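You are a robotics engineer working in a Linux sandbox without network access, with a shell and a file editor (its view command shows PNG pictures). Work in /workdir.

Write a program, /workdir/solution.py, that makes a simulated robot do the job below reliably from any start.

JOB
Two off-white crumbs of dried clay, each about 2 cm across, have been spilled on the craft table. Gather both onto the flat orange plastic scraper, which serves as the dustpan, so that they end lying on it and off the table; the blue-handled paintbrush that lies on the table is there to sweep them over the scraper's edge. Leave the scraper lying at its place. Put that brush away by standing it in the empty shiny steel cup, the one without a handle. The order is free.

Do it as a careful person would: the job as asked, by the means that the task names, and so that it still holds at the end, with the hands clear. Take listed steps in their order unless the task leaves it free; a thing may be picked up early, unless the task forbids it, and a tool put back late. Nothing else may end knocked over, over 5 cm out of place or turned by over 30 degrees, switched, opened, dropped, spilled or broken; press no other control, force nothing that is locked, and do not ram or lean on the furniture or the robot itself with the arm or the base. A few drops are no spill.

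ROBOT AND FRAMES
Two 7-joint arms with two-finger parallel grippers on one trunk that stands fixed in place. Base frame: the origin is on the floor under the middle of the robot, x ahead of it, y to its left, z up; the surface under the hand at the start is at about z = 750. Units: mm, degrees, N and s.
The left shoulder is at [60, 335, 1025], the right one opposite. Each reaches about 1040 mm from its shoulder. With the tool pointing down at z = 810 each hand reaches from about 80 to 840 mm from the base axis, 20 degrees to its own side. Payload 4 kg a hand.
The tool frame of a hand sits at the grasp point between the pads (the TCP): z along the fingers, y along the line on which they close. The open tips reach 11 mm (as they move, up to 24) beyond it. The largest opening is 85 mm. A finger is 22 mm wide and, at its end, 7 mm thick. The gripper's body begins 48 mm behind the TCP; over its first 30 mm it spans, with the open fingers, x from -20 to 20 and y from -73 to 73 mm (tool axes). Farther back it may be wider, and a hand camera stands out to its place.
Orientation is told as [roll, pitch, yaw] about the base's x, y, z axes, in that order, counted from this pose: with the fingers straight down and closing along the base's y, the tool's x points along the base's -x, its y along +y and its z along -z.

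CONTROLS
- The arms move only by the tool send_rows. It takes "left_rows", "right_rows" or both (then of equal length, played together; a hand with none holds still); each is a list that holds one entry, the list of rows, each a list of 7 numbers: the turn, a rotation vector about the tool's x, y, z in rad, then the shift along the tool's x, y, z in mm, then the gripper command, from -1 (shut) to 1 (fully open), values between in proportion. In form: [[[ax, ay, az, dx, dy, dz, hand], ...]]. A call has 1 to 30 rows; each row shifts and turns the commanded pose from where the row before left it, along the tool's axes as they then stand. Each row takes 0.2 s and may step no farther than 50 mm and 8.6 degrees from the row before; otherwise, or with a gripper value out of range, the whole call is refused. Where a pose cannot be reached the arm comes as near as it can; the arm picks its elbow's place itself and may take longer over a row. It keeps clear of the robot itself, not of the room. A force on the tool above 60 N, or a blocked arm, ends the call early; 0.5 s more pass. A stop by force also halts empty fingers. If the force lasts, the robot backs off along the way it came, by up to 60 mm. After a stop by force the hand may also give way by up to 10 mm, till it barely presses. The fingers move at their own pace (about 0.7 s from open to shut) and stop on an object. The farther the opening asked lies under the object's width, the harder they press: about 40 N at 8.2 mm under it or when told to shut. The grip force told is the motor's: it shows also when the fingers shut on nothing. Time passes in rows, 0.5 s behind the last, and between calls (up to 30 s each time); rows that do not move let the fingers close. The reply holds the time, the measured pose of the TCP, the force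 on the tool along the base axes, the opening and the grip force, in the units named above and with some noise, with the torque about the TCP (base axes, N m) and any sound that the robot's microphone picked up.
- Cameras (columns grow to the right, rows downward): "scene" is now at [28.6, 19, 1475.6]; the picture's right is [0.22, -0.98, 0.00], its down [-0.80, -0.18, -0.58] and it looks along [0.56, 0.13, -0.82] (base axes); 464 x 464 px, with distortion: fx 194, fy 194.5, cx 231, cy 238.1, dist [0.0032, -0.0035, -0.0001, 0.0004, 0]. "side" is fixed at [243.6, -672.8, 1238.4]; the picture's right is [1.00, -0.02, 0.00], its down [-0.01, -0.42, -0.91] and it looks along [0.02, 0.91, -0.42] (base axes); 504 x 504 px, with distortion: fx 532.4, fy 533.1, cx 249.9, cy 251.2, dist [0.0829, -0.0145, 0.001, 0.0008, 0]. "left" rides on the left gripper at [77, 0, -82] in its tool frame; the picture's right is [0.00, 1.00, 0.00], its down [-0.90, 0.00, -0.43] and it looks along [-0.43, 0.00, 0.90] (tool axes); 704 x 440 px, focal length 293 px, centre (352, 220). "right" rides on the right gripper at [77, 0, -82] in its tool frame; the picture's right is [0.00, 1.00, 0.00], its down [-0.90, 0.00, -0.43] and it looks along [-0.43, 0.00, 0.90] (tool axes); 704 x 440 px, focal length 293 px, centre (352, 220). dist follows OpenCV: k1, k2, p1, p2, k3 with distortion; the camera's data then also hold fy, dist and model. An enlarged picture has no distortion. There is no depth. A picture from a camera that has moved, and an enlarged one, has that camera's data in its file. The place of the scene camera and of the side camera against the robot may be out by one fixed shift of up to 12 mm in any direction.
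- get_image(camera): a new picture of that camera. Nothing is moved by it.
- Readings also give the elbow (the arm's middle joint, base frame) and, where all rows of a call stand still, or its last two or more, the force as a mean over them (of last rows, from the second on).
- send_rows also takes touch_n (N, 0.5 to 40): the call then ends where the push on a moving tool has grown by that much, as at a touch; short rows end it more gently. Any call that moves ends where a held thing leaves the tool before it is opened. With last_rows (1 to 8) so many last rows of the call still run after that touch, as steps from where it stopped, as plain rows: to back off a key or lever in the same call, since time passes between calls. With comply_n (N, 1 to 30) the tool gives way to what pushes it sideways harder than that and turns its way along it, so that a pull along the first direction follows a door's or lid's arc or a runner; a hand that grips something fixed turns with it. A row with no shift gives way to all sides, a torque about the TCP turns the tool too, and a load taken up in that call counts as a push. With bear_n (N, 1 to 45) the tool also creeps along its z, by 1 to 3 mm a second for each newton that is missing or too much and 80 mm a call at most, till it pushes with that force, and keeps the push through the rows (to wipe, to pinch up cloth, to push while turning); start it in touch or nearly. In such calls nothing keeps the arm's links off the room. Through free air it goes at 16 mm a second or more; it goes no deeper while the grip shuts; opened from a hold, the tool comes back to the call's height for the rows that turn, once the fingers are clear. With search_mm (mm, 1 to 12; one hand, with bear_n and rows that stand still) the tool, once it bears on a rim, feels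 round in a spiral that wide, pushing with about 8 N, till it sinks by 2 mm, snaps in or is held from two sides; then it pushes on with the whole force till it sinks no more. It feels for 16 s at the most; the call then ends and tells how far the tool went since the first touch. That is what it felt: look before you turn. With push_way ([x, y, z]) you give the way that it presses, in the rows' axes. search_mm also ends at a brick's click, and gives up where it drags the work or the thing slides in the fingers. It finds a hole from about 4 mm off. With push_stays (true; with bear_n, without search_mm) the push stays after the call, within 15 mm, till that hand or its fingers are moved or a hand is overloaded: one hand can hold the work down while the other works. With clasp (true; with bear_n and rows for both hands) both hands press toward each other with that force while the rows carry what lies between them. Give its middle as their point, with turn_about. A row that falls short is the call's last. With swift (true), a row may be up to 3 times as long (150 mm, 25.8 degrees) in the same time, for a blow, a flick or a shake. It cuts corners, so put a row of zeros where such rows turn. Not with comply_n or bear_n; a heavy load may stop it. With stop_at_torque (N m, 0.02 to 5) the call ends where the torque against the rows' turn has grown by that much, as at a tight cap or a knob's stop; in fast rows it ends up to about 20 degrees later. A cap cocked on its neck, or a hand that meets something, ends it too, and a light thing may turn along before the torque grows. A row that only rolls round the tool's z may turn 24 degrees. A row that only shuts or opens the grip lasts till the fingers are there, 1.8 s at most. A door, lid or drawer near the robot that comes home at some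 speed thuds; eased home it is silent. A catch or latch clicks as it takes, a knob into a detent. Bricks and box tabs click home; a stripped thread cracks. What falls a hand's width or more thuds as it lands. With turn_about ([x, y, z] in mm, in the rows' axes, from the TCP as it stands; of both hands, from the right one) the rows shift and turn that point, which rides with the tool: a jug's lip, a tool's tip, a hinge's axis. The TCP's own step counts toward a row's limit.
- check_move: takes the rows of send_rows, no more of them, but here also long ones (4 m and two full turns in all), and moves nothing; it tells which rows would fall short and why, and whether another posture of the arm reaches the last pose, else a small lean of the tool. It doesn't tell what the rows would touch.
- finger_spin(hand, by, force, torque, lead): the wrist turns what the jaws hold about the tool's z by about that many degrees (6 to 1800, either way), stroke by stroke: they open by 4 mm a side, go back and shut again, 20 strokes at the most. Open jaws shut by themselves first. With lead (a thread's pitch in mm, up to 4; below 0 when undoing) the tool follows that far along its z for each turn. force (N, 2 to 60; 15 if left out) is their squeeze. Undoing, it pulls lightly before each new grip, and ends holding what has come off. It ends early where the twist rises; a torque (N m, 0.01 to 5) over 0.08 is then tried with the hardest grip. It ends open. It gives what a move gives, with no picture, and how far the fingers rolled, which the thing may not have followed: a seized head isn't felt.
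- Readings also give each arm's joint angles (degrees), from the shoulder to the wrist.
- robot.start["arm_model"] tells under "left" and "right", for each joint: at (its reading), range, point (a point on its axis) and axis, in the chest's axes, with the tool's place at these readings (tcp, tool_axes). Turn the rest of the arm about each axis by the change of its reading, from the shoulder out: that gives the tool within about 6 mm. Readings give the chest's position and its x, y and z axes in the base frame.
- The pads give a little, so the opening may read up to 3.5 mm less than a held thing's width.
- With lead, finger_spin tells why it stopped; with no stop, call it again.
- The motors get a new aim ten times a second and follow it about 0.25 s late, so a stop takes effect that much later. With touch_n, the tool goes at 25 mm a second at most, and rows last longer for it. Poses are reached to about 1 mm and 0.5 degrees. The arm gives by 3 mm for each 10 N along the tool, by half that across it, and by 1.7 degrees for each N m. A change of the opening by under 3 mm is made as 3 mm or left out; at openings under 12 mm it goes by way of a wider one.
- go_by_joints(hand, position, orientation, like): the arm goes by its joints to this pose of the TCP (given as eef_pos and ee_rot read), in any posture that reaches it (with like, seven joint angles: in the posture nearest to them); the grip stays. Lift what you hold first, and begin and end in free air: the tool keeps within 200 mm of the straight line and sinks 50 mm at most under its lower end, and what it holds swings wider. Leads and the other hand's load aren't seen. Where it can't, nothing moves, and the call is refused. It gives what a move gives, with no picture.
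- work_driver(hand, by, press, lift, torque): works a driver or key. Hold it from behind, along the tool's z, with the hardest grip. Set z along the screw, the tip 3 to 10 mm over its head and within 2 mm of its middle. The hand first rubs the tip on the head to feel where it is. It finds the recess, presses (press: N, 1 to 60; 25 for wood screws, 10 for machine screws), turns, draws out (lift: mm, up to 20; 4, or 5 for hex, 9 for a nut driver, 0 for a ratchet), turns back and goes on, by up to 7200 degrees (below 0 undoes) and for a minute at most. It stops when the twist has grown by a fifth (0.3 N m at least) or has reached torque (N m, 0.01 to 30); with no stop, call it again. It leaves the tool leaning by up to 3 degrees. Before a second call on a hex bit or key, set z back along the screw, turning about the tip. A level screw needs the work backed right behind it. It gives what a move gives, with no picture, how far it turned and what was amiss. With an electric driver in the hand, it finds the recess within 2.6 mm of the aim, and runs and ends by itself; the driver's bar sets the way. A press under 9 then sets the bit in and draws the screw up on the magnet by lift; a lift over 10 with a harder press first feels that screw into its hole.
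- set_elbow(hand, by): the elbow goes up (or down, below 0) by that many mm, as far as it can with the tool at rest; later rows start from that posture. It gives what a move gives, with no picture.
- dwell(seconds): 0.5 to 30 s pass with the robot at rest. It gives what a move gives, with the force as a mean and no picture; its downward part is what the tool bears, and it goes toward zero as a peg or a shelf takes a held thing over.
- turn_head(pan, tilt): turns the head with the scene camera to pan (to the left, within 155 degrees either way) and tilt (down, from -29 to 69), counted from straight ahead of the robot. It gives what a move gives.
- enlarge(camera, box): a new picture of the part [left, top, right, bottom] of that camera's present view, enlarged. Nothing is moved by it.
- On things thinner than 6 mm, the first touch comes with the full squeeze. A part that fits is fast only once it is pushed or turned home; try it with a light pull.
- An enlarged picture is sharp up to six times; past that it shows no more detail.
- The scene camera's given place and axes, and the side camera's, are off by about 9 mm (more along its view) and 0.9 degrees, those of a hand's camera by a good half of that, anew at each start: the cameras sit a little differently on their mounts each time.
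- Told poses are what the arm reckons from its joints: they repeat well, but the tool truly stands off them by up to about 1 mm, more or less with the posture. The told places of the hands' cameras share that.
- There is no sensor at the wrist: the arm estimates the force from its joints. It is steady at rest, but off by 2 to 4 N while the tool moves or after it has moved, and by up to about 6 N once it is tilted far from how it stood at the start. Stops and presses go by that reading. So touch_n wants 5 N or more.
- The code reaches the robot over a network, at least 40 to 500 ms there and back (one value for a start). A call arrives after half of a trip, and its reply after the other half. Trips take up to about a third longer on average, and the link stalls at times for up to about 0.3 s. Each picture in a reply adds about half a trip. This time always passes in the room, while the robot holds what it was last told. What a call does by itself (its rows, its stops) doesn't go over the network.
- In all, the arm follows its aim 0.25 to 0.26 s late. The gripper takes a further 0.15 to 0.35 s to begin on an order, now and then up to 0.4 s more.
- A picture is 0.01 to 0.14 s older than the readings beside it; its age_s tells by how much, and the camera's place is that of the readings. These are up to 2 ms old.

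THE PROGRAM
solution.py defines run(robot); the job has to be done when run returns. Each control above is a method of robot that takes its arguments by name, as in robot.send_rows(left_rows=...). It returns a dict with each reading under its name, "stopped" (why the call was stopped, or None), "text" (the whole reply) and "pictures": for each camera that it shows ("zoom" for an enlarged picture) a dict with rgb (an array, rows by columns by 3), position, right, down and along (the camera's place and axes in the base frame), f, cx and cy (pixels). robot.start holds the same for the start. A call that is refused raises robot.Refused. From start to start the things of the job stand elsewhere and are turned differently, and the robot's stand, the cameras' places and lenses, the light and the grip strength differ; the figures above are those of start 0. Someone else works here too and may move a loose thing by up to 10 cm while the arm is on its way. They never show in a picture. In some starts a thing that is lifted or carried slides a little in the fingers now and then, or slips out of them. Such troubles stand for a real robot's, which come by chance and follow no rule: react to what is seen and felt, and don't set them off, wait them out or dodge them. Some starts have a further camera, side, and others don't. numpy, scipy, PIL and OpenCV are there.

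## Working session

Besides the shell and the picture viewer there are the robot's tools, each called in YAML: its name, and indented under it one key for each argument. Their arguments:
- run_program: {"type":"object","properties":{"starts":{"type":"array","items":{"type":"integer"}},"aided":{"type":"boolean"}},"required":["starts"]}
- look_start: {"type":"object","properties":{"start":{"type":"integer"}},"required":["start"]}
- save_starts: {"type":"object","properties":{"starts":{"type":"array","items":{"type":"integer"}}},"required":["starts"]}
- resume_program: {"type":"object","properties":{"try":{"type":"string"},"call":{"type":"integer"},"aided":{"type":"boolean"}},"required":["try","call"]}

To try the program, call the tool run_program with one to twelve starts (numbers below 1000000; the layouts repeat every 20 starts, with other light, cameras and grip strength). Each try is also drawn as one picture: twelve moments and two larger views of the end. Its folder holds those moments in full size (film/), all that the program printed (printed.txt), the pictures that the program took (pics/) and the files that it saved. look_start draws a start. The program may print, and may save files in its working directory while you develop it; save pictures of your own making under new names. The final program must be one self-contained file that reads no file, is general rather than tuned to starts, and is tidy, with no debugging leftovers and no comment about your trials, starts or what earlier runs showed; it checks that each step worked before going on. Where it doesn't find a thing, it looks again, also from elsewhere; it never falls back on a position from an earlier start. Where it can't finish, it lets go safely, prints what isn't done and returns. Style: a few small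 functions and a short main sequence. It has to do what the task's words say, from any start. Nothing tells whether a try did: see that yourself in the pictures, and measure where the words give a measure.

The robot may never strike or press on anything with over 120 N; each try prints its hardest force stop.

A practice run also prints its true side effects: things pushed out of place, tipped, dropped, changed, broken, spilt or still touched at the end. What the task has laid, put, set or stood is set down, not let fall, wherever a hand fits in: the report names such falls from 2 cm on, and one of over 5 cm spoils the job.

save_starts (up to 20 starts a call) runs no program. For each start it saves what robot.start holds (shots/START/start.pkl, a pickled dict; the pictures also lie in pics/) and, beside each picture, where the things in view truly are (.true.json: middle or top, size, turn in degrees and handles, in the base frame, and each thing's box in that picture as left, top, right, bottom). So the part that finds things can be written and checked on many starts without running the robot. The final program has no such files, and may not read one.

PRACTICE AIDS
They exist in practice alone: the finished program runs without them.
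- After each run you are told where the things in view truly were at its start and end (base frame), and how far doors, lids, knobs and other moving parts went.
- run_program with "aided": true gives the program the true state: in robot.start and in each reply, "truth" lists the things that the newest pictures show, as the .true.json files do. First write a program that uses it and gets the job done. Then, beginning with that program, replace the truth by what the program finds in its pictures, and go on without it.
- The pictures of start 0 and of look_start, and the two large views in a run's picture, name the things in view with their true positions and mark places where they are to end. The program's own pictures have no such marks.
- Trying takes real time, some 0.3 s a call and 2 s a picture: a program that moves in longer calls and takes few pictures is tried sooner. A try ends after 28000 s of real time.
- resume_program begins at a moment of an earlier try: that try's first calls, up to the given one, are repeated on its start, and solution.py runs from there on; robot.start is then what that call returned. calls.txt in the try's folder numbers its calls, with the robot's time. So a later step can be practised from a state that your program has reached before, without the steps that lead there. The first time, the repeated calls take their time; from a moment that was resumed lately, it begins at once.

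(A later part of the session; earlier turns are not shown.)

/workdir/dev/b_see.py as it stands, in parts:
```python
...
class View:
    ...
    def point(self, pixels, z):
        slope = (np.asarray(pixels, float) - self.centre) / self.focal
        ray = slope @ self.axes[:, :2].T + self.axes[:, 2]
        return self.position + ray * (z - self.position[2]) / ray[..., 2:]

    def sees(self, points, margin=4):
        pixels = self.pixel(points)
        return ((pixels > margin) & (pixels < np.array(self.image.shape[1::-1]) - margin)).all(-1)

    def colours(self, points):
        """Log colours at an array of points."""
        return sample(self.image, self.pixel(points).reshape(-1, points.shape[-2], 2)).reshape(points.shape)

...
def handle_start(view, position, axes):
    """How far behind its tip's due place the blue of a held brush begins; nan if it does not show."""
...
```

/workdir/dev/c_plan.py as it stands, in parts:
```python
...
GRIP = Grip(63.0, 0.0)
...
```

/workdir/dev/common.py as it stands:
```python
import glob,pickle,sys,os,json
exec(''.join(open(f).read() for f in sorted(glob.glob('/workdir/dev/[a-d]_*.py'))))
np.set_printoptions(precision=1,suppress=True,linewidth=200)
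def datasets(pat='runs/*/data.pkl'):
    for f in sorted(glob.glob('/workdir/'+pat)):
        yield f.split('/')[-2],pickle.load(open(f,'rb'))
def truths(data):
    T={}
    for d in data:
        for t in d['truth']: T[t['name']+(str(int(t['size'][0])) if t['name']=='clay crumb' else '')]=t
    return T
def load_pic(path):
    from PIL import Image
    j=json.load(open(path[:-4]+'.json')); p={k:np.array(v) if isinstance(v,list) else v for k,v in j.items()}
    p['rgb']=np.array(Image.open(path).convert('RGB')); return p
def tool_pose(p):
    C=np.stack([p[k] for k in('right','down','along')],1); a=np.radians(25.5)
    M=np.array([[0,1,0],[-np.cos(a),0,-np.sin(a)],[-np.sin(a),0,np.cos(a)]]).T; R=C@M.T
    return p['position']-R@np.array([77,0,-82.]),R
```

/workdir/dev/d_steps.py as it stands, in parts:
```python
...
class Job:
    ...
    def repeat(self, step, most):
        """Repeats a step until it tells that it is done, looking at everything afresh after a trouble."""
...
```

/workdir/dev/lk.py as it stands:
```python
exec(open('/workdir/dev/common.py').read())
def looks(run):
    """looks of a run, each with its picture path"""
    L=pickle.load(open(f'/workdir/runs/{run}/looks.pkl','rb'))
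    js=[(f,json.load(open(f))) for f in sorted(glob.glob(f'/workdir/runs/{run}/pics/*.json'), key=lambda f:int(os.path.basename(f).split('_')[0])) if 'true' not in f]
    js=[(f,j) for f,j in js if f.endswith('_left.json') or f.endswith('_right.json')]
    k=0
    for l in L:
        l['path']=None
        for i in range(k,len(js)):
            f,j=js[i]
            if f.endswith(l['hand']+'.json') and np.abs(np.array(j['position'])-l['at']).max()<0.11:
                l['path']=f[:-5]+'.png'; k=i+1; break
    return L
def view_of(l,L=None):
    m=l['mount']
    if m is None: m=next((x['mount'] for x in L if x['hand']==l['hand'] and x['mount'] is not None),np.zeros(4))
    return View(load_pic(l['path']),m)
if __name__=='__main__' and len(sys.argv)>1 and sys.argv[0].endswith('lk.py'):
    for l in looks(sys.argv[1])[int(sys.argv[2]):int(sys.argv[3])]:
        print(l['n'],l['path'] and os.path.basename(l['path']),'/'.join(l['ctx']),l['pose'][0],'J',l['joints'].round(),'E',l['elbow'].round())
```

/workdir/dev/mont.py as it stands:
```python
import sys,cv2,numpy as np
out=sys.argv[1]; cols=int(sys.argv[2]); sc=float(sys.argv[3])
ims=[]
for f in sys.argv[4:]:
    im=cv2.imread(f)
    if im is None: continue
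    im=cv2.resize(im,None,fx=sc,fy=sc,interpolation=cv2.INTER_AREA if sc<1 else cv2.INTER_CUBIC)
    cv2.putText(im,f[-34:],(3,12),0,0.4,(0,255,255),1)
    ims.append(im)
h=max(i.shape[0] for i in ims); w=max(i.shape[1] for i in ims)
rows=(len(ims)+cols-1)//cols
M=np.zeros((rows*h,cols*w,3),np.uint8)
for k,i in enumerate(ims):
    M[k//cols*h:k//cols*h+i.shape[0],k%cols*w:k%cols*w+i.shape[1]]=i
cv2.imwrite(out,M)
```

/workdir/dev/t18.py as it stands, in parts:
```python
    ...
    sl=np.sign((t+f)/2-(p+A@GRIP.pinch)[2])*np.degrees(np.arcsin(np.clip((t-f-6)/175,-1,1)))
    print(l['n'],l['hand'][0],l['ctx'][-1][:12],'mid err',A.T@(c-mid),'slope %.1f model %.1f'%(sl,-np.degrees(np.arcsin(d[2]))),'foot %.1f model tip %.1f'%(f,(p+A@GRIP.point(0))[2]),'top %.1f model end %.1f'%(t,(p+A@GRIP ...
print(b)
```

View /workdir/dev/m1.png

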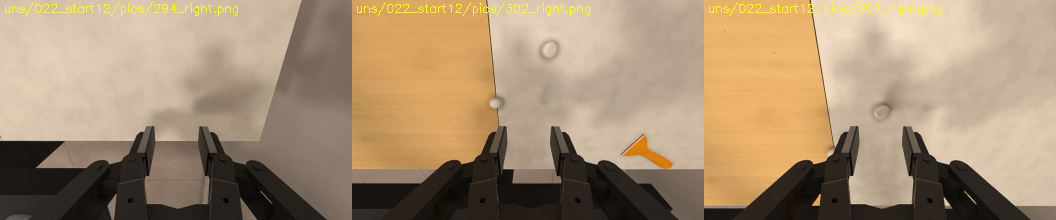

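```bash
cd /workdir; cut -c1-190 runs/021_start15/log.txt | head -50; echo; cut -c1-150 runs/021_start1/log.txt | tail -22
```

```text
  7 #2    GBJ 11.3s [ 63.   6.  14. 111.  23.  50. -63.] [ 51.   6.   0. 110.   0.  51. -65.]
 18 #4    GBJ 3.5s [ 24.  -8.   1. 124.  14.  42. -32.] [ 25.  -8.   0. 124.   0.  43. -34.]
 26 #8    GBJ 5.7s [ 67.   5.  18. 111.  22.  50. -62.] [ 51.   6.   0. 110.   0.  51. -65.]
 32 #10    GBJ 3.4s [ 23.  -8.  -1. 124.  15.  42. -33.] [ 25.  -8.   0. 124.   0.  43. -34.]
 39 #13 survey  (-341,-17) (-114,-131) | T (-339,-16) (-112,-132) S507,-402,-70
 71 #31 pick_up l G63/0  m39.2
 71 #31 sweep l 331,-295>444,-324 s-1 r30 !! the left arm cannot get to a pose
 82 #34 sweep l 331,-295>444,-324 s-1 r30 !! the left arm cannot get to a pose
 94 #42 sweep l 331,-295>408,-252 s-1 r0  (-341,-17) (-133,-48) m39.2 | T (-339,-16) (-131,-44) S507,-402,-70
106 #50 sweep l 403,-249>488,-336 s-1 r30  (-339,-14) (-25,13) m39.2 | T (-339,-16) (-26,12) S507,-402,-70
106 #51    CHK left hand : row 5, 6, 7, 8, 9, 10, 11 (row 5: joint 4 at its end ; short by 2.0 mm and 3.0 degrees; another posture of the arm reach
106 #52    CHK left hand : row 5, 6, 7, 8, 9, 10, 11, 12, 13 (row 5: joint 4 at its end ; short by 3.0 mm and 11.0 degrees; another posture of the 
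106 #53    CHK left hand : row 4, 5, 6, 7, 8, 9, 10, 11, 12, 13 (row 4: joint 4 at its end ; short by 1.0 mm and 5.0 degrees; another posture of th
106 #54    CHK left hand : row 4, 5, 6, 7, 8, 9, 10, 11, 12, 13, 14, 15 (row 4: joint 4 at its end ; short by 3.0 mm and 13.0 degrees; another post
106 #54 sweep_over_edge c83 l 492,-329>496,-372 s1 r-35 !! the left arm cannot get to a pose
121 #59 sweep_over_edge c83 l 492,-329>496,-372 s1 r-35 !! the left arm was stopped: it fell short
127 #63    GBJ 3.5s [ 66.   5.  17. 111.  23.  49. -62.] [ 51.   6.   0. 110.   0.  51. -65.]
131 #65    GBJ 3.3s [ 22.  -8.  -1. 124.  14.  42. -32.] [ 25.  -8.   0. 124.   0.  43. -34.]
138 #69    GBJ 5.6s [ 68.   5.  19. 111.  23.  50. -62.] [ 51.   6.   0. 110.   0.  51. -65.]
144 #71    GBJ 3.4s [ 23.  -8.  -0. 124.  14.  42. -31.] [ 25.  -8.   0. 124.   0.  43. -34.]
151 #74 survey  (-341,-17) (-28,13) m39.2 | T (-339,-16) (-26,12) S507,-402,-70
165 #78 sweep_over_edge c82 l 496,-327>500,-373 s1 r-35 !! a crumb is not where it was
172 #82    GBJ 3.4s [ 65.   5.  16. 111.  23.  50. -63.] [ 51.   6.   0. 110.   0.  51. -65.]
175 #84    GBJ 3.5s [ 23.  -8.  -0. 124.  14.  42. -32.] [ 25.  -8.   0. 124.   0.  43. -34.]
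183 #88    GBJ 5.7s [ 67.   5.  18. 111.  22.  50. -61.] [ 51.   6.   0. 110.   0.  51. -65.]
188 #90    GBJ 3.5s [ 24.  -8.   0. 124.  15.  42. -32.] [ 25.  -8.   0. 124.   0.  43. -34.]
196 #93 survey  (-341,-17) (-28,13) | T (-339,-16) (-26,12) S507,-402,-70
216 #101 lay_down l  
233 #115 pick_up l G63/0  m39.8
238 #118 sweep_over_edge c82 l 496,-327>501,-373 s1 r-35 !! a crumb is not where it was
245 #122    GBJ 3.6s [ 66.   5.  17. 111.  23.  49. -62.] [ 51.   6.   0. 110.   0.  51. -65.]
249 #124    GBJ 3.6s [ 22.  -8.  -2. 124.  14.  42. -32.] [ 25.  -8.   0. 124.   0.  43. -34.]
256 #128    GBJ 5.6s [ 67.   5.  19. 111.  22.  50. -61.] [ 51.   6.   0. 110.   0.  51. -65.]
262 #130    GBJ 3.5s [ 22.  -8.  -1. 124.  14.  42. -31.] [ 25.  -8.   0. 124.   0.  43. -34.]
270 #133 survey  (-341,-19) (-28,13) m39.8 | T (-339,-16) (-26,12) S507,-402,-70
285 #137 sweep_over_edge c82 l 496,-327>500,-373 s1 r-35 !! a crumb is not where it was
292 #141    GBJ 3.5s [ 66.   5.  17. 111.  23.  50. -62.] [ 51.   6.   0. 110.   0.  51. -65.]
295 #143    GBJ 3.5s [ 22.  -8.  -1. 124.  14.  42. -32.] [ 25.  -8.   0. 124.   0.  43. -34.]
303 #147    GBJ 5.9s [ 68.   5.  19. 111.  23.  50. -62.] [ 51.   6.   0. 110.   0.  51. -65.]
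309 #149    GBJ 3.4s [ 22.  -8.  -1. 124.  14.  42. -32.] [ 25.  -8.   0. 124.   0.  43. -34.]
316 #152 survey  (-342,-17) (-28,12) m39.8 | T (-339,-16) (-26,12) S507,-402,-70
332 #156 sweep_over_edge c82 l 496,-327>500,-373 s1 r-35 !! a crumb is not where it was
338 #160    GBJ 3.4s [ 65.   5.  16. 111.  23.  50. -62.] [ 51.   6.   0. 110.   0.  51. -65.]
342 #162    GBJ 3.4s [ 24.  -8.  -0. 124.  15.  42. -33.] [ 25.  -8.   0. 124.   0.  43. -34.]
349 #166    GBJ 5.7s [ 67.   5.  18. 111.  22.  50. -62.] [ 51.   6.   0. 110.   0.  51. -65.]
355 #168    GBJ 3.4s [ 22.  -8.  -1. 124.  14.  42. -31.] [ 25.  -8.   0. 124.   0.  43. -34.]
362 #171 survey  (-341,-17) (-28,13) | T (-339,-16) (-26,12) S507,-402,-70
383 #179 lay_down l  
400 #193 pick_up l G63/0  m38.2
405 #196 sweep_over_edge c82 l 496,-327>501,-373 s1 r-35 !! a crumb is not where it was

387 #216 sweep_over_edge c155 r 319,-266>311,-227 s1 r-35 !! a crumb is not where it was
393 #220    GBJ 5.7s [ 64.   5.  14. 111.  23.  50. -62.] [ 51.   6.   0. 110.   0.  51. -65.]
399 #222    GBJ 2.9s [ 22.  -8.  -2. 124.  15.  42. -33.] [ 25.  -8.   0. 124.   0.  43. -34.]
405 #226    GBJ 5.2s [ 67.   5.  18. 111.  23.  50. -62.] [ 51.   6.   0. 110.   0.  51. -65.]
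410 #228    GBJ 2.9s [ 22.  -8.  -1. 124.  14.  42. -32.] [ 25.  -8.   0. 124.   0.  43. -34.]
417 #231 survey  (-21,-0) (41,1) | T (-21,0) (39,2 t148) S319,-200,87
436 #239 lay_down r  
450 #253 pick_up r G63/0  m39.2
473 #268    ENTRY B r s1 r-35 i0  T (-20,0) (39,1 t148) S319,-201,87 ->  T (22,19 t91) (39,2 t148) S320,-202,87
483 #271 sweep_over_edge c119 r 316,-269>313,-231 s1 r-35 !! a crumb is not where it was
489 #275    GBJ 4.7s [ 64.   5.  15. 111.  23.  50. -62.] [ 51.   6.   0. 110.   0.  51. -65.]
494 #277    GBJ 2.9s [ 22.  -8.  -1. 124.  14.  42. -31.] [ 25.  -8.   0. 124.   0.  43. -34.]
500 #281    GBJ 5.2s [ 66.   6.  18. 111.  23.  50. -62.] [ 51.   6.   0. 110.   0.  51. -65.]
505 #283    GBJ 2.9s [ 22.  -8.  -1. 124.  14.  42. -32.] [ 25.  -8.   0. 124.   0.  43. -34.]
512 #286 survey  (24,20) (40,1) | T (21,19 t91) (39,2 t148) S320,-201,87
512 #287    GBJ 12.8s [ 64.   5.  15. 111.  23.  50. -63.] [ 51.   6.   0. 110.   0.  51. -65.]
525 #289    GBJ 2.9s [ 22.  -8.  -1. 124.  14.  42. -32.] [ 25.  -8.   0. 124.   0.  43. -34.]
531 #293    GBJ 5.2s [ 63.   5.  14. 111.  23.  50. -62.] [ 51.   6.   0. 110.   0.  51. -65.]
536 #295    GBJ 2.9s [ 22.  -8.  -1. 124.  14.  42. -32.] [ 25.  -8.   0. 124.   0.  43. -34.]
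543 #298 survey  (24,20) (40,1) | T (21,19 t91) (39,2 t148) S320,-201,87
561 #306 lay_down r  
566 #308 end; elbow off 274
```

```bash
cd /workdir; cat dev/t15.py; cat dev/summ.py | head -20; python dev/summ.py | cut -c1-200
```

```text
exec(open('dev/common.py').read())
import time
for a in sys.argv[1:]: exec(a)
class FakeRobot: pass
for n,data in datasets('runs/012*/data.pkl'):
    r=FakeRobot(); r.start=pickle.load(open('shots/0/start.pkl','rb')); job=Job(r); V=[]
    for h in('left','right'):
        Sv=[d for d in data if d['hand']==h and d['tag']=='survey']
        m=camera_mount([d['pic'] for d in Sv],*Sv[-1]['pose']); V+=[View(d['pic'],m) for d in Sv]
    job.scene=sc=read_scene(V,None,True); out=[]; t0=time.time(); holder=None
    try:
      for k in range(20):
        a=sc.plan(job.arms,holder)
        if a is None: break
        s=a.stroke if isinstance(a,Entry) else a
        if holder is not s.arm: out.append('['+s.arm.name[0]+(' %s %.0f/%.0f'%(lambda h,g:(h.name[0],g.reach,g.angle))(*sc.plan_pick(s.arm)) if k==0 else '')+']'); holder=s.arm
        out.append(('E%d'%a.cost if isinstance(a,Entry) else '.')+('/%d'%s.roll if s.roll else ''))
        i=int(np.argmin([gap(c,s.crumb) for c in sc.crumbs])); sc.crumbs[i]=sc.scraper.at(15,1) if isinstance(a,Entry) else s.goal
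    except Trouble as e: out.append(str(e)[:20])
    print(n[-2:],'%.2fs'%((time.time()-t0)/(k+1)),''.join(out),[int(min(9999,sc.plan_stand(a)[0])) for a in job.arms])
import json,glob,pickle,sys
import numpy as np
for s in map(int,sys.argv[1:]):
    st=pickle.load(open(f'shots/{s}/start.pkl','rb'))
    th={}
    for f in glob.glob(f'shots/{s}/pics/*.true.json'):
        for t in json.load(open(f))['things']:
            th[(t['name'],tuple(t.get('centre',[0])))]=t
    print('==',s,len(st['pictures']),'L',st['left_eef_pos'],'R',st['right_eef_pos'],st['head pan, tilt'],st['chest position'])
    for k in sorted(th):
        t=th[k]
        if 'size' not in t: print('    ',t); continue
        if 'pot' in t['name']: continue
        print('   ',t['name'],t['centre'],t['size'],t['yaw'],t['tilt'],t['foot_top_z'][0])
```

```bash
cd /workdir; grep -v "GBJ\|lay_down\|pick_up" runs/021_start6/log.txt | cut -c1-150 | head -48
```

```text
 36 #13 survey  (-65,213) (-65,306) | T (-64,216) (-63,310) S278,-201,-18
103 #66 sweep r 238,38>250,-72 s1 r0  (-18,112) (-66,305) m39.2 | T (-17,115) (-63,310) S278,-201,-18
146 #97 sweep l 250,-71>210,-179 s1 r0  (-20,-1) (-69,306) m40.2 | T (-22,-1) (-63,310) S278,-201,-18
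166 #112    ENTRY C l s-1 r0 i0  T (-22,-1) (-63,310) S278,-201,-18 ->  T (26,-15 t104) (-65,310) S280,-202,-18
172 #115 sweep_over_edge c72 l 212,-180>247,-194 s-1 r0  (31,-10) (-66,308) | T (26,-14 t104) (-65,311) S280,-203,-18
197 #139 sweep l 262,-206>214,-252 s1 r0  (24,-12) (-62,310) m39.8 | T (26,-14 t104) (-65,311) S280,-203,-18
259 #167 survey  (-63,310) (22,-9) m39.8 | T (26,-14 t104) (-65,311) S280,-203,-18
276 #176 sweep l 253,-203>274,-200 s-1 r0  (-60,309) (50,-11) m39.8 | T (49,-15 t115) (-61,311) S282,-201,-17
278 #179 sweep l 282,-211>214,-252 s1 r0  (-60,309) (49,-17) m39.8 | T (49,-15 t115) (-61,311) S282,-201,-17
285 #187 sweep l 278,-216>214,-252 s1 r0  (-60,309) (-7,-67) m39.8 | T (-3,-66 t114) (-61,311) S282,-201,-17
290 #190 sweep l 210,-249>214,-183 s1 r0  (-64,310) (-2,-64) | T (-3,-66 t114) (-61,311) S282,-201,-17
330 #220 sweep l 217,-248>214,-252 s1 r0  (-60,309) (-8,-68) | T (-6,-66 t127) (-61,311) S282,-201,-17
359 #244 sweep l 209,-250>214,-183 s1 r0  (-64,310) (-5,-64) | T (-6,-66 t127) (-61,311) S282,-201,-17
403 #275 sweep l 214,-248>216,-185 s1 r0 !! a crumb is not where it was
434 #290 survey  (-64,314) (-26,-45) m39.2 | T (-16,-3 t127) (-61,311) S282,-201,-17
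453 #295 sweep l 199,-222>215,-183 s1 r0 !! a crumb is not where it was
522 #323 survey  (-62,305) (-52,35) m39.2 | T (-16,-3 t127) (-61,311) S282,-201,-17
538 #327 sweep l 197,-134>214,-179 s1 r0  (-66,309) (-14,-6) m39.2 | T (-16,-3 t127) (-61,311) S282,-201,-17
542 #330 sweep_over_edge c38 l 220,-188>251,-193 s-1 r0 !! a crumb is not where it was
606 #358 survey  (-60,306) (43,-269) m39.2 | T (-16,-3 t127) (-61,311) S282,-201,-17
624 #363 sweep l 198,-453>214,-396 s1 r30 !! a crumb is not where it was
692 #391 survey  (-62,309) (41,-265) m39.2 | T (-16,-3 t127) (-61,311) S282,-201,-17
709 #396 sweep l 198,-452>214,-396 s1 r30 !! a crumb is not where it was
776 #424 survey  (-59,306) (43,-267) m39.2 | T (-16,-3 t127) (-61,311) S282,-201,-17
792 #429 sweep l 197,-451>214,-396 s1 r30 !! a crumb is not where it was
802 #432 clear_hands !! the left arm cannot get to a pose
802 #432 Traceback (most recent call last):
  File "solution.py", line 1312, in run
    try: _run(_Spy(robot))
         ~~~~^^^^^^^^^^^^^
  File "solution.py", line 1236, in run
    job.clear_hands()
    ~~~~~~~~~~~~~~~^^
  File "solution.py", line 1286, in g
    try: r = f(self, *a)
             ~^^^^^^^^^^
  File "solution.py", line 1219, in clear_hands
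    ~~~~~~~~~~~~~^^^^^^^^^^^^^
  File "solution.py", line 1286, in g
    try: r = f(self, *a)
             ~^^^^^^^^^^
    self.travel(arm, position + 50 * UP, axes)
    ~~~~~~~~~~~^^^^^^^^^^^^^^^^^^^^^^^^^^^^^^^
  File "solution.py", line 894, in travel
    arm.give_up(position, axes)
    ~~~~~~~~~~~^^^^^^^^^^^^^^^^
  File "solution.py", line 768, in give_up
    raise OutOfReach(f"the {self.name} arm cannot get to a pose")
```

```bash
cd /workdir; python dev/lk.py 021_start6 0 200 | awk '$1>=186 && $1<=276' | cut -c1-150
```

```text
187 219_left.png sweep [ 214.4 -207.8  812.5] J [ 56.  58. -37.  68.  30.  71. -32.] E [-106.  -25.   27.]
190 222_left.png sweep [ 247.1 -271.9  810.4] J [ 55.  66. -55.  63.  59.  75.  77.] E [-145.  -22.   62.]
202 235_left.png pick_up [ 389.9 -215.5  884.9] J [  56.   53.   -7.   53.    6.   75. -152.] E [-18.  -9.  -5.]
205 238_left.png pick_up [ 390.5 -219.   829.8] J [  56.   56.   -6.   56.    6.   68. -153.] E [-18.  -9.  -4.]
212 246_left.png pick_up [ 390.4 -218.   800.6] J [  56.   58.   -7.   58.    6.   64. -153.] E [-21. -10.  -4.]
215 249_left.png sweep [ 206.8 -207.7  810.2] J [ 55.  58. -38.  70.  30.  70. -45.] E [-111.  -26.   30.]
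220 254_left.png sweep [ 211.1 -206.4  810.7] J [ 55.  58. -39.  69.  32.  71. -35.] E [-113.  -26.   31.]
231 266_left.png pick_up [ 372.1 -171.1  885.2] J [ 40.  52. -41.  66.  32.  72. -18.] E [-97. -49.  28.]
234 269_left.png pick_up [ 374.5 -173.6  830.1] J [ 40.  56. -40.  69.  36.  67. -21.] E [-102.  -54.   32.]
241 277_left.png pick_up [ 374.8 -173.3  801.1] J [ 40.  58. -38.  70.  36.  63. -21.] E [-100.  -55.   30.]
244 280_left.png sweep [ 245.9 -273.9  809.9] J [ 55.  66. -55.  64.  60.  75.  77.] E [-147.  -21.   64.]
256 293_left.png pick_up [ 390.3 -215.6  884.8] J [  56.   53.   -8.   53.    6.   74. -152.] E [-20. -10.  -3.]
259 296_left.png pick_up [ 390.4 -218.1  829.4] J [  56.   57.   -7.   56.    6.   68. -152.] E [-20. -10.  -4.]
266 303_left.png pick_up [ 390.9 -218.5  800.6] J [  56.   59.   -8.   57.    7.   65. -153.] E [-22. -11.  -3.]
270 308_left.png sweep [ 251.3 -270.2  811. ] J [ 55.  66. -55.  63.  59.  75.  76.] E [-144.  -24.   62.]
275 313_left.png sweep [ 254.  -208.8  810.6] J [ 48.  60. -55.  79.  59.  69.  70.] E [-166.  -32.   69.]
```

```bash
cd /workdir; P=runs/021_start6/pics; python dev/mont.py dev/m1.png 2 0.8 $P/219_left.png $P/222_left.png $P/280_left.png $P/308_left.png; python - <<'E'
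exec(open('/workdir/dev/lk.py').read().split("if __name__")[0])
for l in looks('021_start6'):
    if l['n'] in (187,190,215,220,241,244,266,270,275):
        b=l['truth']['blue paintbrush']; c=l['truth']['clay crumb20']; print(l['n'],b['centre'],b['yaw'],b['foot_top_z'],'|',c['centre'],c['tilt'],c['foot_top_z'],l['crumbs'][0],l['crumbs'][1])
E
```

```text
187 [202.0, -185.0, 796.0] -60.0 [778.0, 813.0] | [213.0, -249.0, 758.0] 114 [746.0, 769.0] [268.8 126.5 757. ] [ 214.  -251.6  750. ]
190 [273.0, -273.0, 793.0] 176.0 [775.0, 811.0] | [213.0, -249.0, 758.0] 114 [746.0, 769.0] [268.8 126.5 757. ] [ 210.7 -249.   757. ]
215 [191.0, -189.0, 792.0] -48.0 [775.0, 810.0] | [213.0, -249.0, 758.0] 114 [746.0, 769.0] [268.8 126.5 757. ] [ 217.6 -248.8  757. ]
220 [199.0, -186.0, 793.0] -59.0 [776.0, 811.0] | [211.0, -248.0, 757.0] 127 [744.0, 770.0] [268.8 126.5 757. ] [ 212.  -250.1  750. ]
241 [363.0, -153.0, 781.0] -59.0 [775.0, 787.0] | [211.0, -248.0, 757.0] 127 [744.0, 770.0] [268.8 126.5 757. ] [ 209.3 -250.1  757. ]
244 [272.0, -276.0, 793.0] 175.0 [775.0, 811.0] | [211.0, -248.0, 757.0] 127 [744.0, 770.0] [268.8 126.5 757. ] [ 209.3 -250.1  757. ]
266 [391.0, -239.0, 780.0] 90.0 [774.0, 787.0] | [211.0, -248.0, 757.0] 127 [744.0, 770.0] [268.8 126.5 757. ] [ 214.4 -248.6  757. ]
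270 [275.0, -271.0, 794.0] 178.0 [776.0, 811.0] | [211.0, -248.0, 757.0] 127 [744.0, 770.0] [268.8 126.5 757. ] [ 214.4 -248.6  757. ]
275 [278.0, -209.0, 794.0] 178.0 [776.0, 811.0] | [219.0, -185.0, 757.0] 127 [744.0, 770.0] [268.8 126.5 757. ] [ 216.8 -185.   750. ]
```

View /workdir/dev/m1.png

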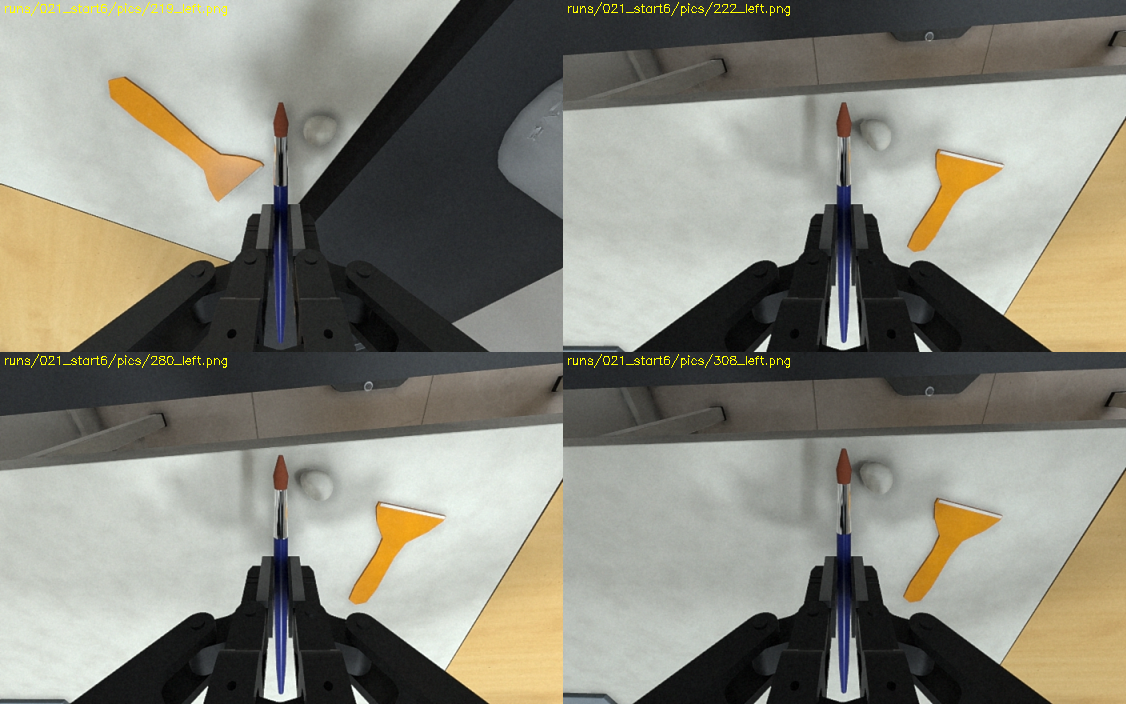

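```bash
cd /workdir; cat dev/t18.py; cat > dev/t19.py <<'E'
exec(open('/workdir/dev/lk.py').read().split("if __name__")[0])
rows=[]
for run in sys.argv[1:]:
    L=looks(run); ref=None
    for l in L:
        if not l['held'] or not l['path']: continue
        b=l['truth']['blue paintbrush']; p,A=l['pose']
        if b['n']!=l['n']: continue
        f,t=b['foot_top_z']; c=np.array(b['centre'],float); c[2]=(f+t)/2
        loc=A.T@(c-p)-GRIP.pinch
        if abs(loc[0]+24)>12: continue
        model=np.degrees(np.arcsin(-A[2,0])); true=np.degrees(np.arcsin(np.clip((t-f-6)/175,-1,1)))*np.sign(c[2]-(p+A@GRIP.pinch)[2]+1e-9)
        roll=np.degrees(np.arcsin(A[2,1]))
        v=view_of(l,L)
        back=np.arange(-10,200,0.25); line=p+GRIP.point(back)@A.T
        col=v.colours(line+np.multiply.outer([-1.0,0,1.0],A[:,1])[:,None]).mean(axis=0)
        blue=col[:,2]-col[:,0]; red=col[:,0]-col[:,1]
        ok=v.sees(line,1)
        bl=np.flatnonzero((blue>0.3)&ok)
        end=back[bl[-1]] if len(bl) else np.nan
        print(run[-7:],l['n'],l['ctx'][-1][:7],'roll %3.0f'%roll,'piv %5.1f'%(model-true),'slide %4.1f'%(loc[0]+24.5),'hs %.1f'%handle_start(v,p,A),'end %.1f'%end,'lim %.0f'%back[ok][-1])
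        rows.append((np.exp(col)-10).clip(0,255).astype(np.uint8)[None,:,::-1].repeat(7,0))
cv2.imwrite('dev/m1.png',np.vstack(rows))
E
python dev/t19.py 021_start6 021_start12 021_start1| grep -v "survey" | awk 'NR%2==0' | head -70
```

```text
exec(open('/workdir/dev/lk.py').read())
for run,lo,hi in (('020_start12',50,260),('020_start1',30,70),('020_start15',70,125)):
  print(run)
  for l in looks(run):
    if not(l['held'] and lo<l['n']<hi and 'survey' not in l['ctx']): continue
    b=l['truth']['blue paintbrush']
    if l['n']-b['n']>0: continue
    p,A=l['pose']; f,t=b['foot_top_z']; c=np.array(b['centre'])
    mid=p+A@GRIP.point(87.5); d=A@(GRIP.point(0)-GRIP.point(1))
    sl=np.sign((t+f)/2-(p+A@GRIP.pinch)[2])*np.degrees(np.arcsin(np.clip((t-f-6)/175,-1,1)))
    print(l['n'],l['hand'][0],l['ctx'][-1][:12],'mid err',A.T@(c-mid),'slope %.1f model %.1f'%(sl,-np.degrees(np.arcsin(d[2]))),'foot %.1f model tip %.1f'%(f,(p+A@GRIP.point(0))[2]),'top %.1f model end %.1f'%(t,(p+A@GRIP.point(175))[2]))
print(b)
_start6 61 sweep roll  -0 piv  -0.8 slide  2.3 hs 39.8 end 179.2 lim 192
_start6 89 pick_up roll   0 piv   1.1 slide  1.2 hs 40.2 end 174.8 lim 191
_start6 97 sweep roll   0 piv  -0.0 slide  0.7 hs 40.0 end 178.5 lim 191
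_start6 104 sweep_o roll  -0 piv  -0.2 slide  0.7 hs 41.2 end 164.0 lim 192
_start6 136 pick_up roll  -0 piv   2.0 slide  0.9 hs 39.8 end 174.5 lim 190
_start6 171 sweep roll   0 piv  -1.7 slide  0.8 hs 40.2 end 179.8 lim 191
_start6 179 sweep roll   0 piv  -2.0 slide  1.1 hs 39.5 end 179.8 lim 191
_start6 187 sweep roll   0 piv  -1.6 slide  1.1 hs 40.0 end 179.2 lim 191
_start6 212 pick_up roll   0 piv  -2.6 slide  4.5 hs 39.0 end 175.8 lim 192
_start6 220 sweep roll   0 piv  -1.6 slide  3.4 hs 37.0 end 175.2 lim 190
_start6 244 sweep roll  -0 piv  -1.8 slide  1.0 hs 42.5 end 179.2 lim 192
_start6 270 sweep roll   0 piv  -1.8 slide  3.3 hs 40.0 end 178.0 lim 192
_start6 295 sweep roll   0 piv  -1.9 slide  3.3 hs 40.5 end 179.5 lim 193
_start6 330 sweep_o roll   0 piv  -2.2 slide  3.2 hs 37.8 end 174.2 lim 191
_start6 396 sweep roll -30 piv  -2.0 slide  4.0 hs 40.0 end 179.2 lim 192
start12 75 pick_up roll  -0 piv  -1.6 slide  2.1 hs 39.5 end 173.8 lim 198
start12 83 sweep roll   0 piv  -0.6 slide  1.4 hs 40.0 end 173.5 lim 198
start12 91 sweep roll   0 piv  -0.7 slide  2.3 hs 40.0 end 173.8 lim 198
start12 99 sweep roll   0 piv  -0.4 slide  2.0 hs 40.0 end 173.5 lim 198
start12 125 sweep_o roll  18 piv  -0.7 slide  3.6 hs 38.5 end 176.8 lim 180
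start12 137 sweep_o roll  18 piv   5.5 slide  3.7 hs 41.0 end 155.8 lim 180
start12 164 sweep roll  30 piv  -1.4 slide  2.0 hs 39.5 end 177.2 lim 180
start12 172 find_cu roll   0 piv   1.4 slide  2.6 hs 38.8 end 174.2 lim 179
start12 180 sweep roll -30 piv  -1.2 slide  2.4 hs 39.0 end 177.0 lim 179
start12 186 sweep roll   0 piv  -0.2 slide  2.3 hs 39.2 end 178.2 lim 180
start12 194 sweep roll  -0 piv  -0.2 slide  2.1 hs 39.2 end 177.2 lim 180
start12 202 sweep roll   0 piv  -0.5 slide  2.6 hs 39.2 end 177.2 lim 180
start12 210 sweep roll   0 piv  -0.5 slide  0.9 hs 40.5 end 166.0 lim 181
start12 261 sweep_o roll  18 piv  -1.3 slide  1.8 hs 40.5 end 179.0 lim 181
start12 273 sweep_o roll  18 piv   4.1 slide  3.3 hs 44.0 end 148.0 lim 180
start12 300 sweep_o roll  35 piv  -1.6 slide  3.1 hs 38.8 end 176.2 lim 180
start12 312 sweep_o roll  35 piv   1.0 slide  3.4 hs 39.8 end 166.8 lim 180
start12 339 sweep roll -30 piv  -1.6 slide  0.9 hs 41.5 end 177.5 lim 180
start12 347 sweep_o roll  18 piv  -1.0 slide  2.3 hs 40.2 end 179.8 lim 180
start12 359 sweep_o roll  18 piv   5.3 slide  2.0 hs 44.8 end 151.0 lim 180
start12 386 pick_up roll  -0 piv  -1.0 slide  2.3 hs 39.8 end 176.2 lim 180
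start12 393 stand_b roll  -0 piv  -3.0 slide  3.2 hs 38.8 end 82.5 lim 178
_start1 31 sweep roll   0 piv  -0.5 slide  1.4 hs 40.5 end 177.8 lim 182
_start1 39 sweep roll   0 piv  -0.4 slide  1.8 hs 40.8 end 178.0 lim 182
_start1 47 sweep roll   0 piv  -0.4 slide  2.2 hs 40.2 end 174.8 lim 182
_start1 56 sweep_o roll  35 piv  -1.6 slide  1.5 hs 39.2 end 171.5 lim 181
_start1 79 sweep_o roll  35 piv  -1.5 slide  1.0 hs 40.2 end 174.5 lim 182
_start1 111 pick_up roll  -0 piv  -1.4 slide  0.7 hs 40.0 end 174.2 lim 181
_start1 118 sweep roll -30 piv  -1.4 slide  2.3 hs 39.0 end 153.2 lim 180
_start1 126 sweep roll   0 piv  -0.3 slide  0.6 hs 40.5 end 177.8 lim 182
_start1 134 sweep roll   0 piv  -0.3 slide  1.5 hs 40.5 end 177.2 lim 182
_start1 142 sweep roll -30 piv  -1.6 slide  1.7 hs 39.5 end 164.2 lim 181
_start1 167 sweep roll -30 piv  -1.4 slide  1.7 hs 39.5 end 164.5 lim 180
_start1 175 sweep roll  -0 piv  -0.0 slide  2.0 hs 40.0 end 172.8 lim 182
_start1 198 sweep_o roll  35 piv  -1.5 slide  1.2 hs 39.5 end 173.2 lim 181
_start1 205 sweep_o roll  35 piv  -1.8 slide  0.6 hs 39.2 end 173.8 lim 181
_start1 253 pick_up roll  -0 piv  -1.1 slide  2.8 hs 39.2 end 173.0 lim 182
_start1 260 sweep_o roll  35 piv  -1.6 slide  2.5 hs 38.0 end 170.8 lim 181
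```

View /workdir/dev/m1.png

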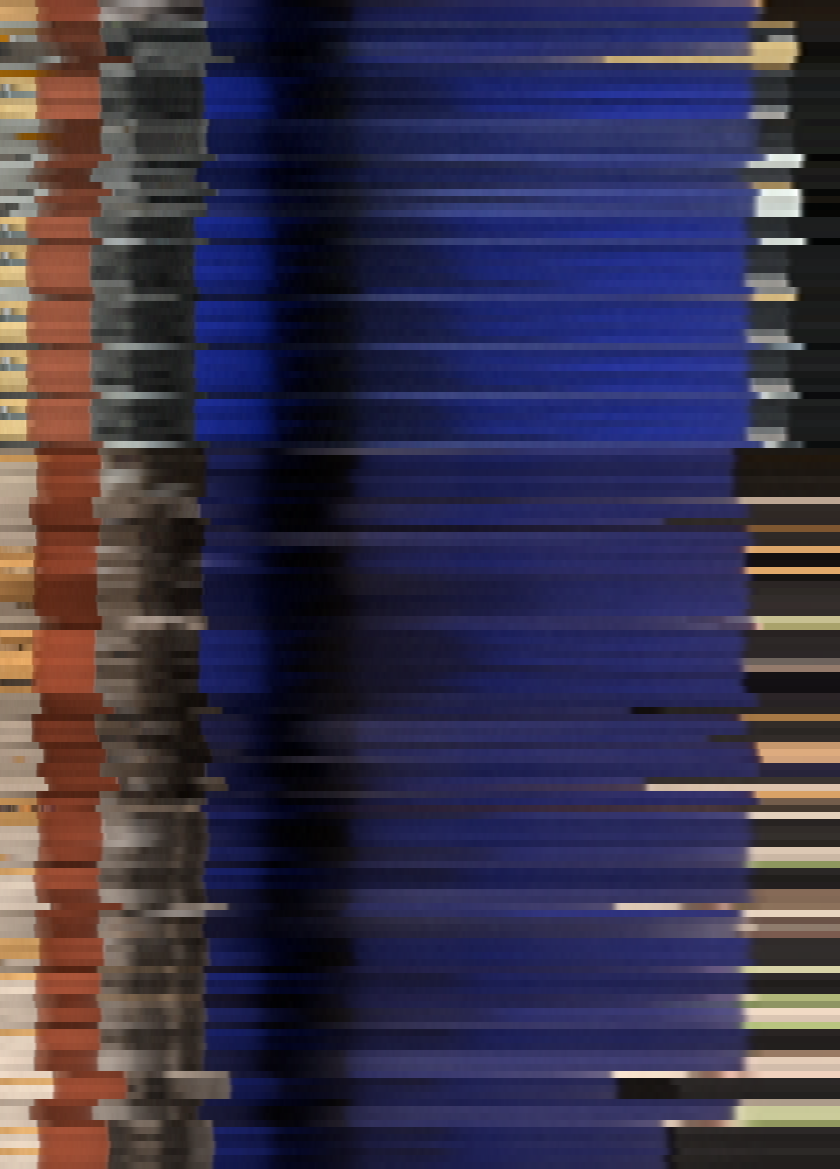

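```bash
cd /workdir; cat > dev/t20.py <<'E'
exec(open('/workdir/dev/lk.py').read().split("if __name__")[0])
def seat(view, position, axes):
    back = np.arange(0.0, 172.0)
    lines = position + GRIP.point(back) @ axes.T + np.multiply.outer(np.arange(-3.0, 3.5, 0.75), axes[:, 1])[:, None]
    red, green, blue = np.moveaxis(cv2.blur(view.colours(lines), (3, 2)), 2, 0)
    bristles = np.median((red - green)[2:-2], axis=0); handle = (blue - red).max(axis=0)
    return bristles, handle
R=[]
for run in sys.argv[1:]:
    L=looks(run); ref=None
    for l in L:
        if not l['held'] or not l['path']: continue
        b=l['truth']['blue paintbrush']; p,A=l['pose']
        if b['n']!=l['n']: continue
        f,t=b['foot_top_z']; c=np.array(b['centre'],float); c[2]=(f+t)/2
        loc=A.T@(c-p)-GRIP.pinch
        if abs(loc[0]+24)>12: continue
        model=np.degrees(np.arcsin(-A[2,0])); true=np.degrees(np.arcsin(np.clip((t-f-6)/175,-1,1)))*np.sign(c[2]-(p+A@GRIP.pinch)[2]+1e-9)
        piv=-np.degrees(np.arctan2(loc[2],24.5))
        br,h=seat(view_of(l,L),p,A)
        R.append((run[-2:],l['n'],l['ctx'][-1][:7],model-true,br[5:11].mean(),br[21:27].mean(),h[120:135].mean(),h[160:166].mean()))
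for r in sorted(R,key=lambda r:r[7]/r[6])[:26]: print('%s %d %s piv %.1f br %.2f %.2f  h %.2f %.2f'%r)
print(len(R))
for r in sorted(R,key=lambda r:r[4]-r[5])[:10]: print('%s %d %s piv %.1f br %.2f %.2f  h %.2f %.2f'%r)
E
python dev/t20.py 021_start6 021_start12 021_start1 021_start15 020_start6 020_start12 020_start1 020_start15
```

```text
12 365 crumbs_ piv 10.4 br 0.67 0.14  h 0.31 -0.22
t6 112 sweep_o piv 14.6 br 0.38 0.21  h 0.76 -0.49
t1 268 sweep_o piv 3.7 br 0.65 0.11  h 0.62 -0.25
t1 87 sweep_o piv 4.7 br 0.64 0.13  h 0.60 -0.24
t1 213 sweep_o piv 4.4 br 0.54 0.15  h 0.62 -0.19
12 359 sweep_o piv 5.3 br 0.68 0.17  h 0.69 -0.15
12 137 sweep_o piv 5.5 br 0.66 0.14  h 0.77 -0.16
12 254 sweep_o piv 5.6 br 0.68 0.17  h 0.63 -0.13
12 273 sweep_o piv 4.1 br 0.69 0.14  h 0.65 -0.12
t1 223 survey piv 12.2 br 0.61 0.24  h 0.64 -0.10
t1 225 survey piv 12.3 br 0.61 0.20  h 0.59 -0.09
t1 290 survey piv 7.3 br 0.65 0.12  h 0.77 -0.11
t1 280 survey piv 7.4 br 0.65 0.12  h 0.70 -0.10
t1 292 survey piv 7.5 br 0.66 0.12  h 0.71 -0.10
t1 278 survey piv 7.2 br 0.65 0.14  h 0.78 -0.09
t1 276 survey piv 7.5 br 0.65 0.12  h 0.77 -0.09
t1 221 survey piv 12.0 br 0.63 0.20  h 0.73 -0.08
t1 288 survey piv 7.4 br 0.65 0.13  h 0.78 -0.06
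12 302 sweep piv 4.4 br 0.65 0.13  h 0.62 0.07
12 167 sweep piv 3.7 br 0.66 0.13  h 0.60 0.10
12 317 sweep_o piv 3.5 br 0.68 0.15  h 0.66 0.24
12 348 sweep piv 2.9 br 0.67 0.14  h 0.81 0.31
12 336 sweep piv 2.7 br 0.67 0.13  h 0.81 0.32
12 370 sweep piv 4.3 br 0.69 0.14  h 0.56 0.22
12 360 sweep piv 2.8 br 0.67 0.14  h 0.80 0.33
12 326 sweep_o piv 3.4 br 0.68 0.15  h 0.67 0.28
404
15 165 survey piv 5.7 br 0.32 0.63  h 0.89 0.81
15 163 survey piv 6.0 br 0.31 0.62  h 0.92 0.82
15 161 survey piv 5.6 br 0.38 0.57  h 0.94 0.85
t6 112 sweep_o piv 14.6 br 0.38 0.21  h 0.76 -0.49
t1 223 survey piv 12.2 br 0.61 0.24  h 0.64 -0.10
t1 213 sweep_o piv 4.4 br 0.54 0.15  h 0.62 -0.19
t1 225 survey piv 12.3 br 0.61 0.20  h 0.59 -0.09
t1 221 survey piv 12.0 br 0.63 0.20  h 0.73 -0.08
15 156 sweep_o piv 0.5 br 0.58 0.14  h 0.98 0.83
12 281 sweep piv -0.3 br 0.56 0.12  h 0.66 0.56
```

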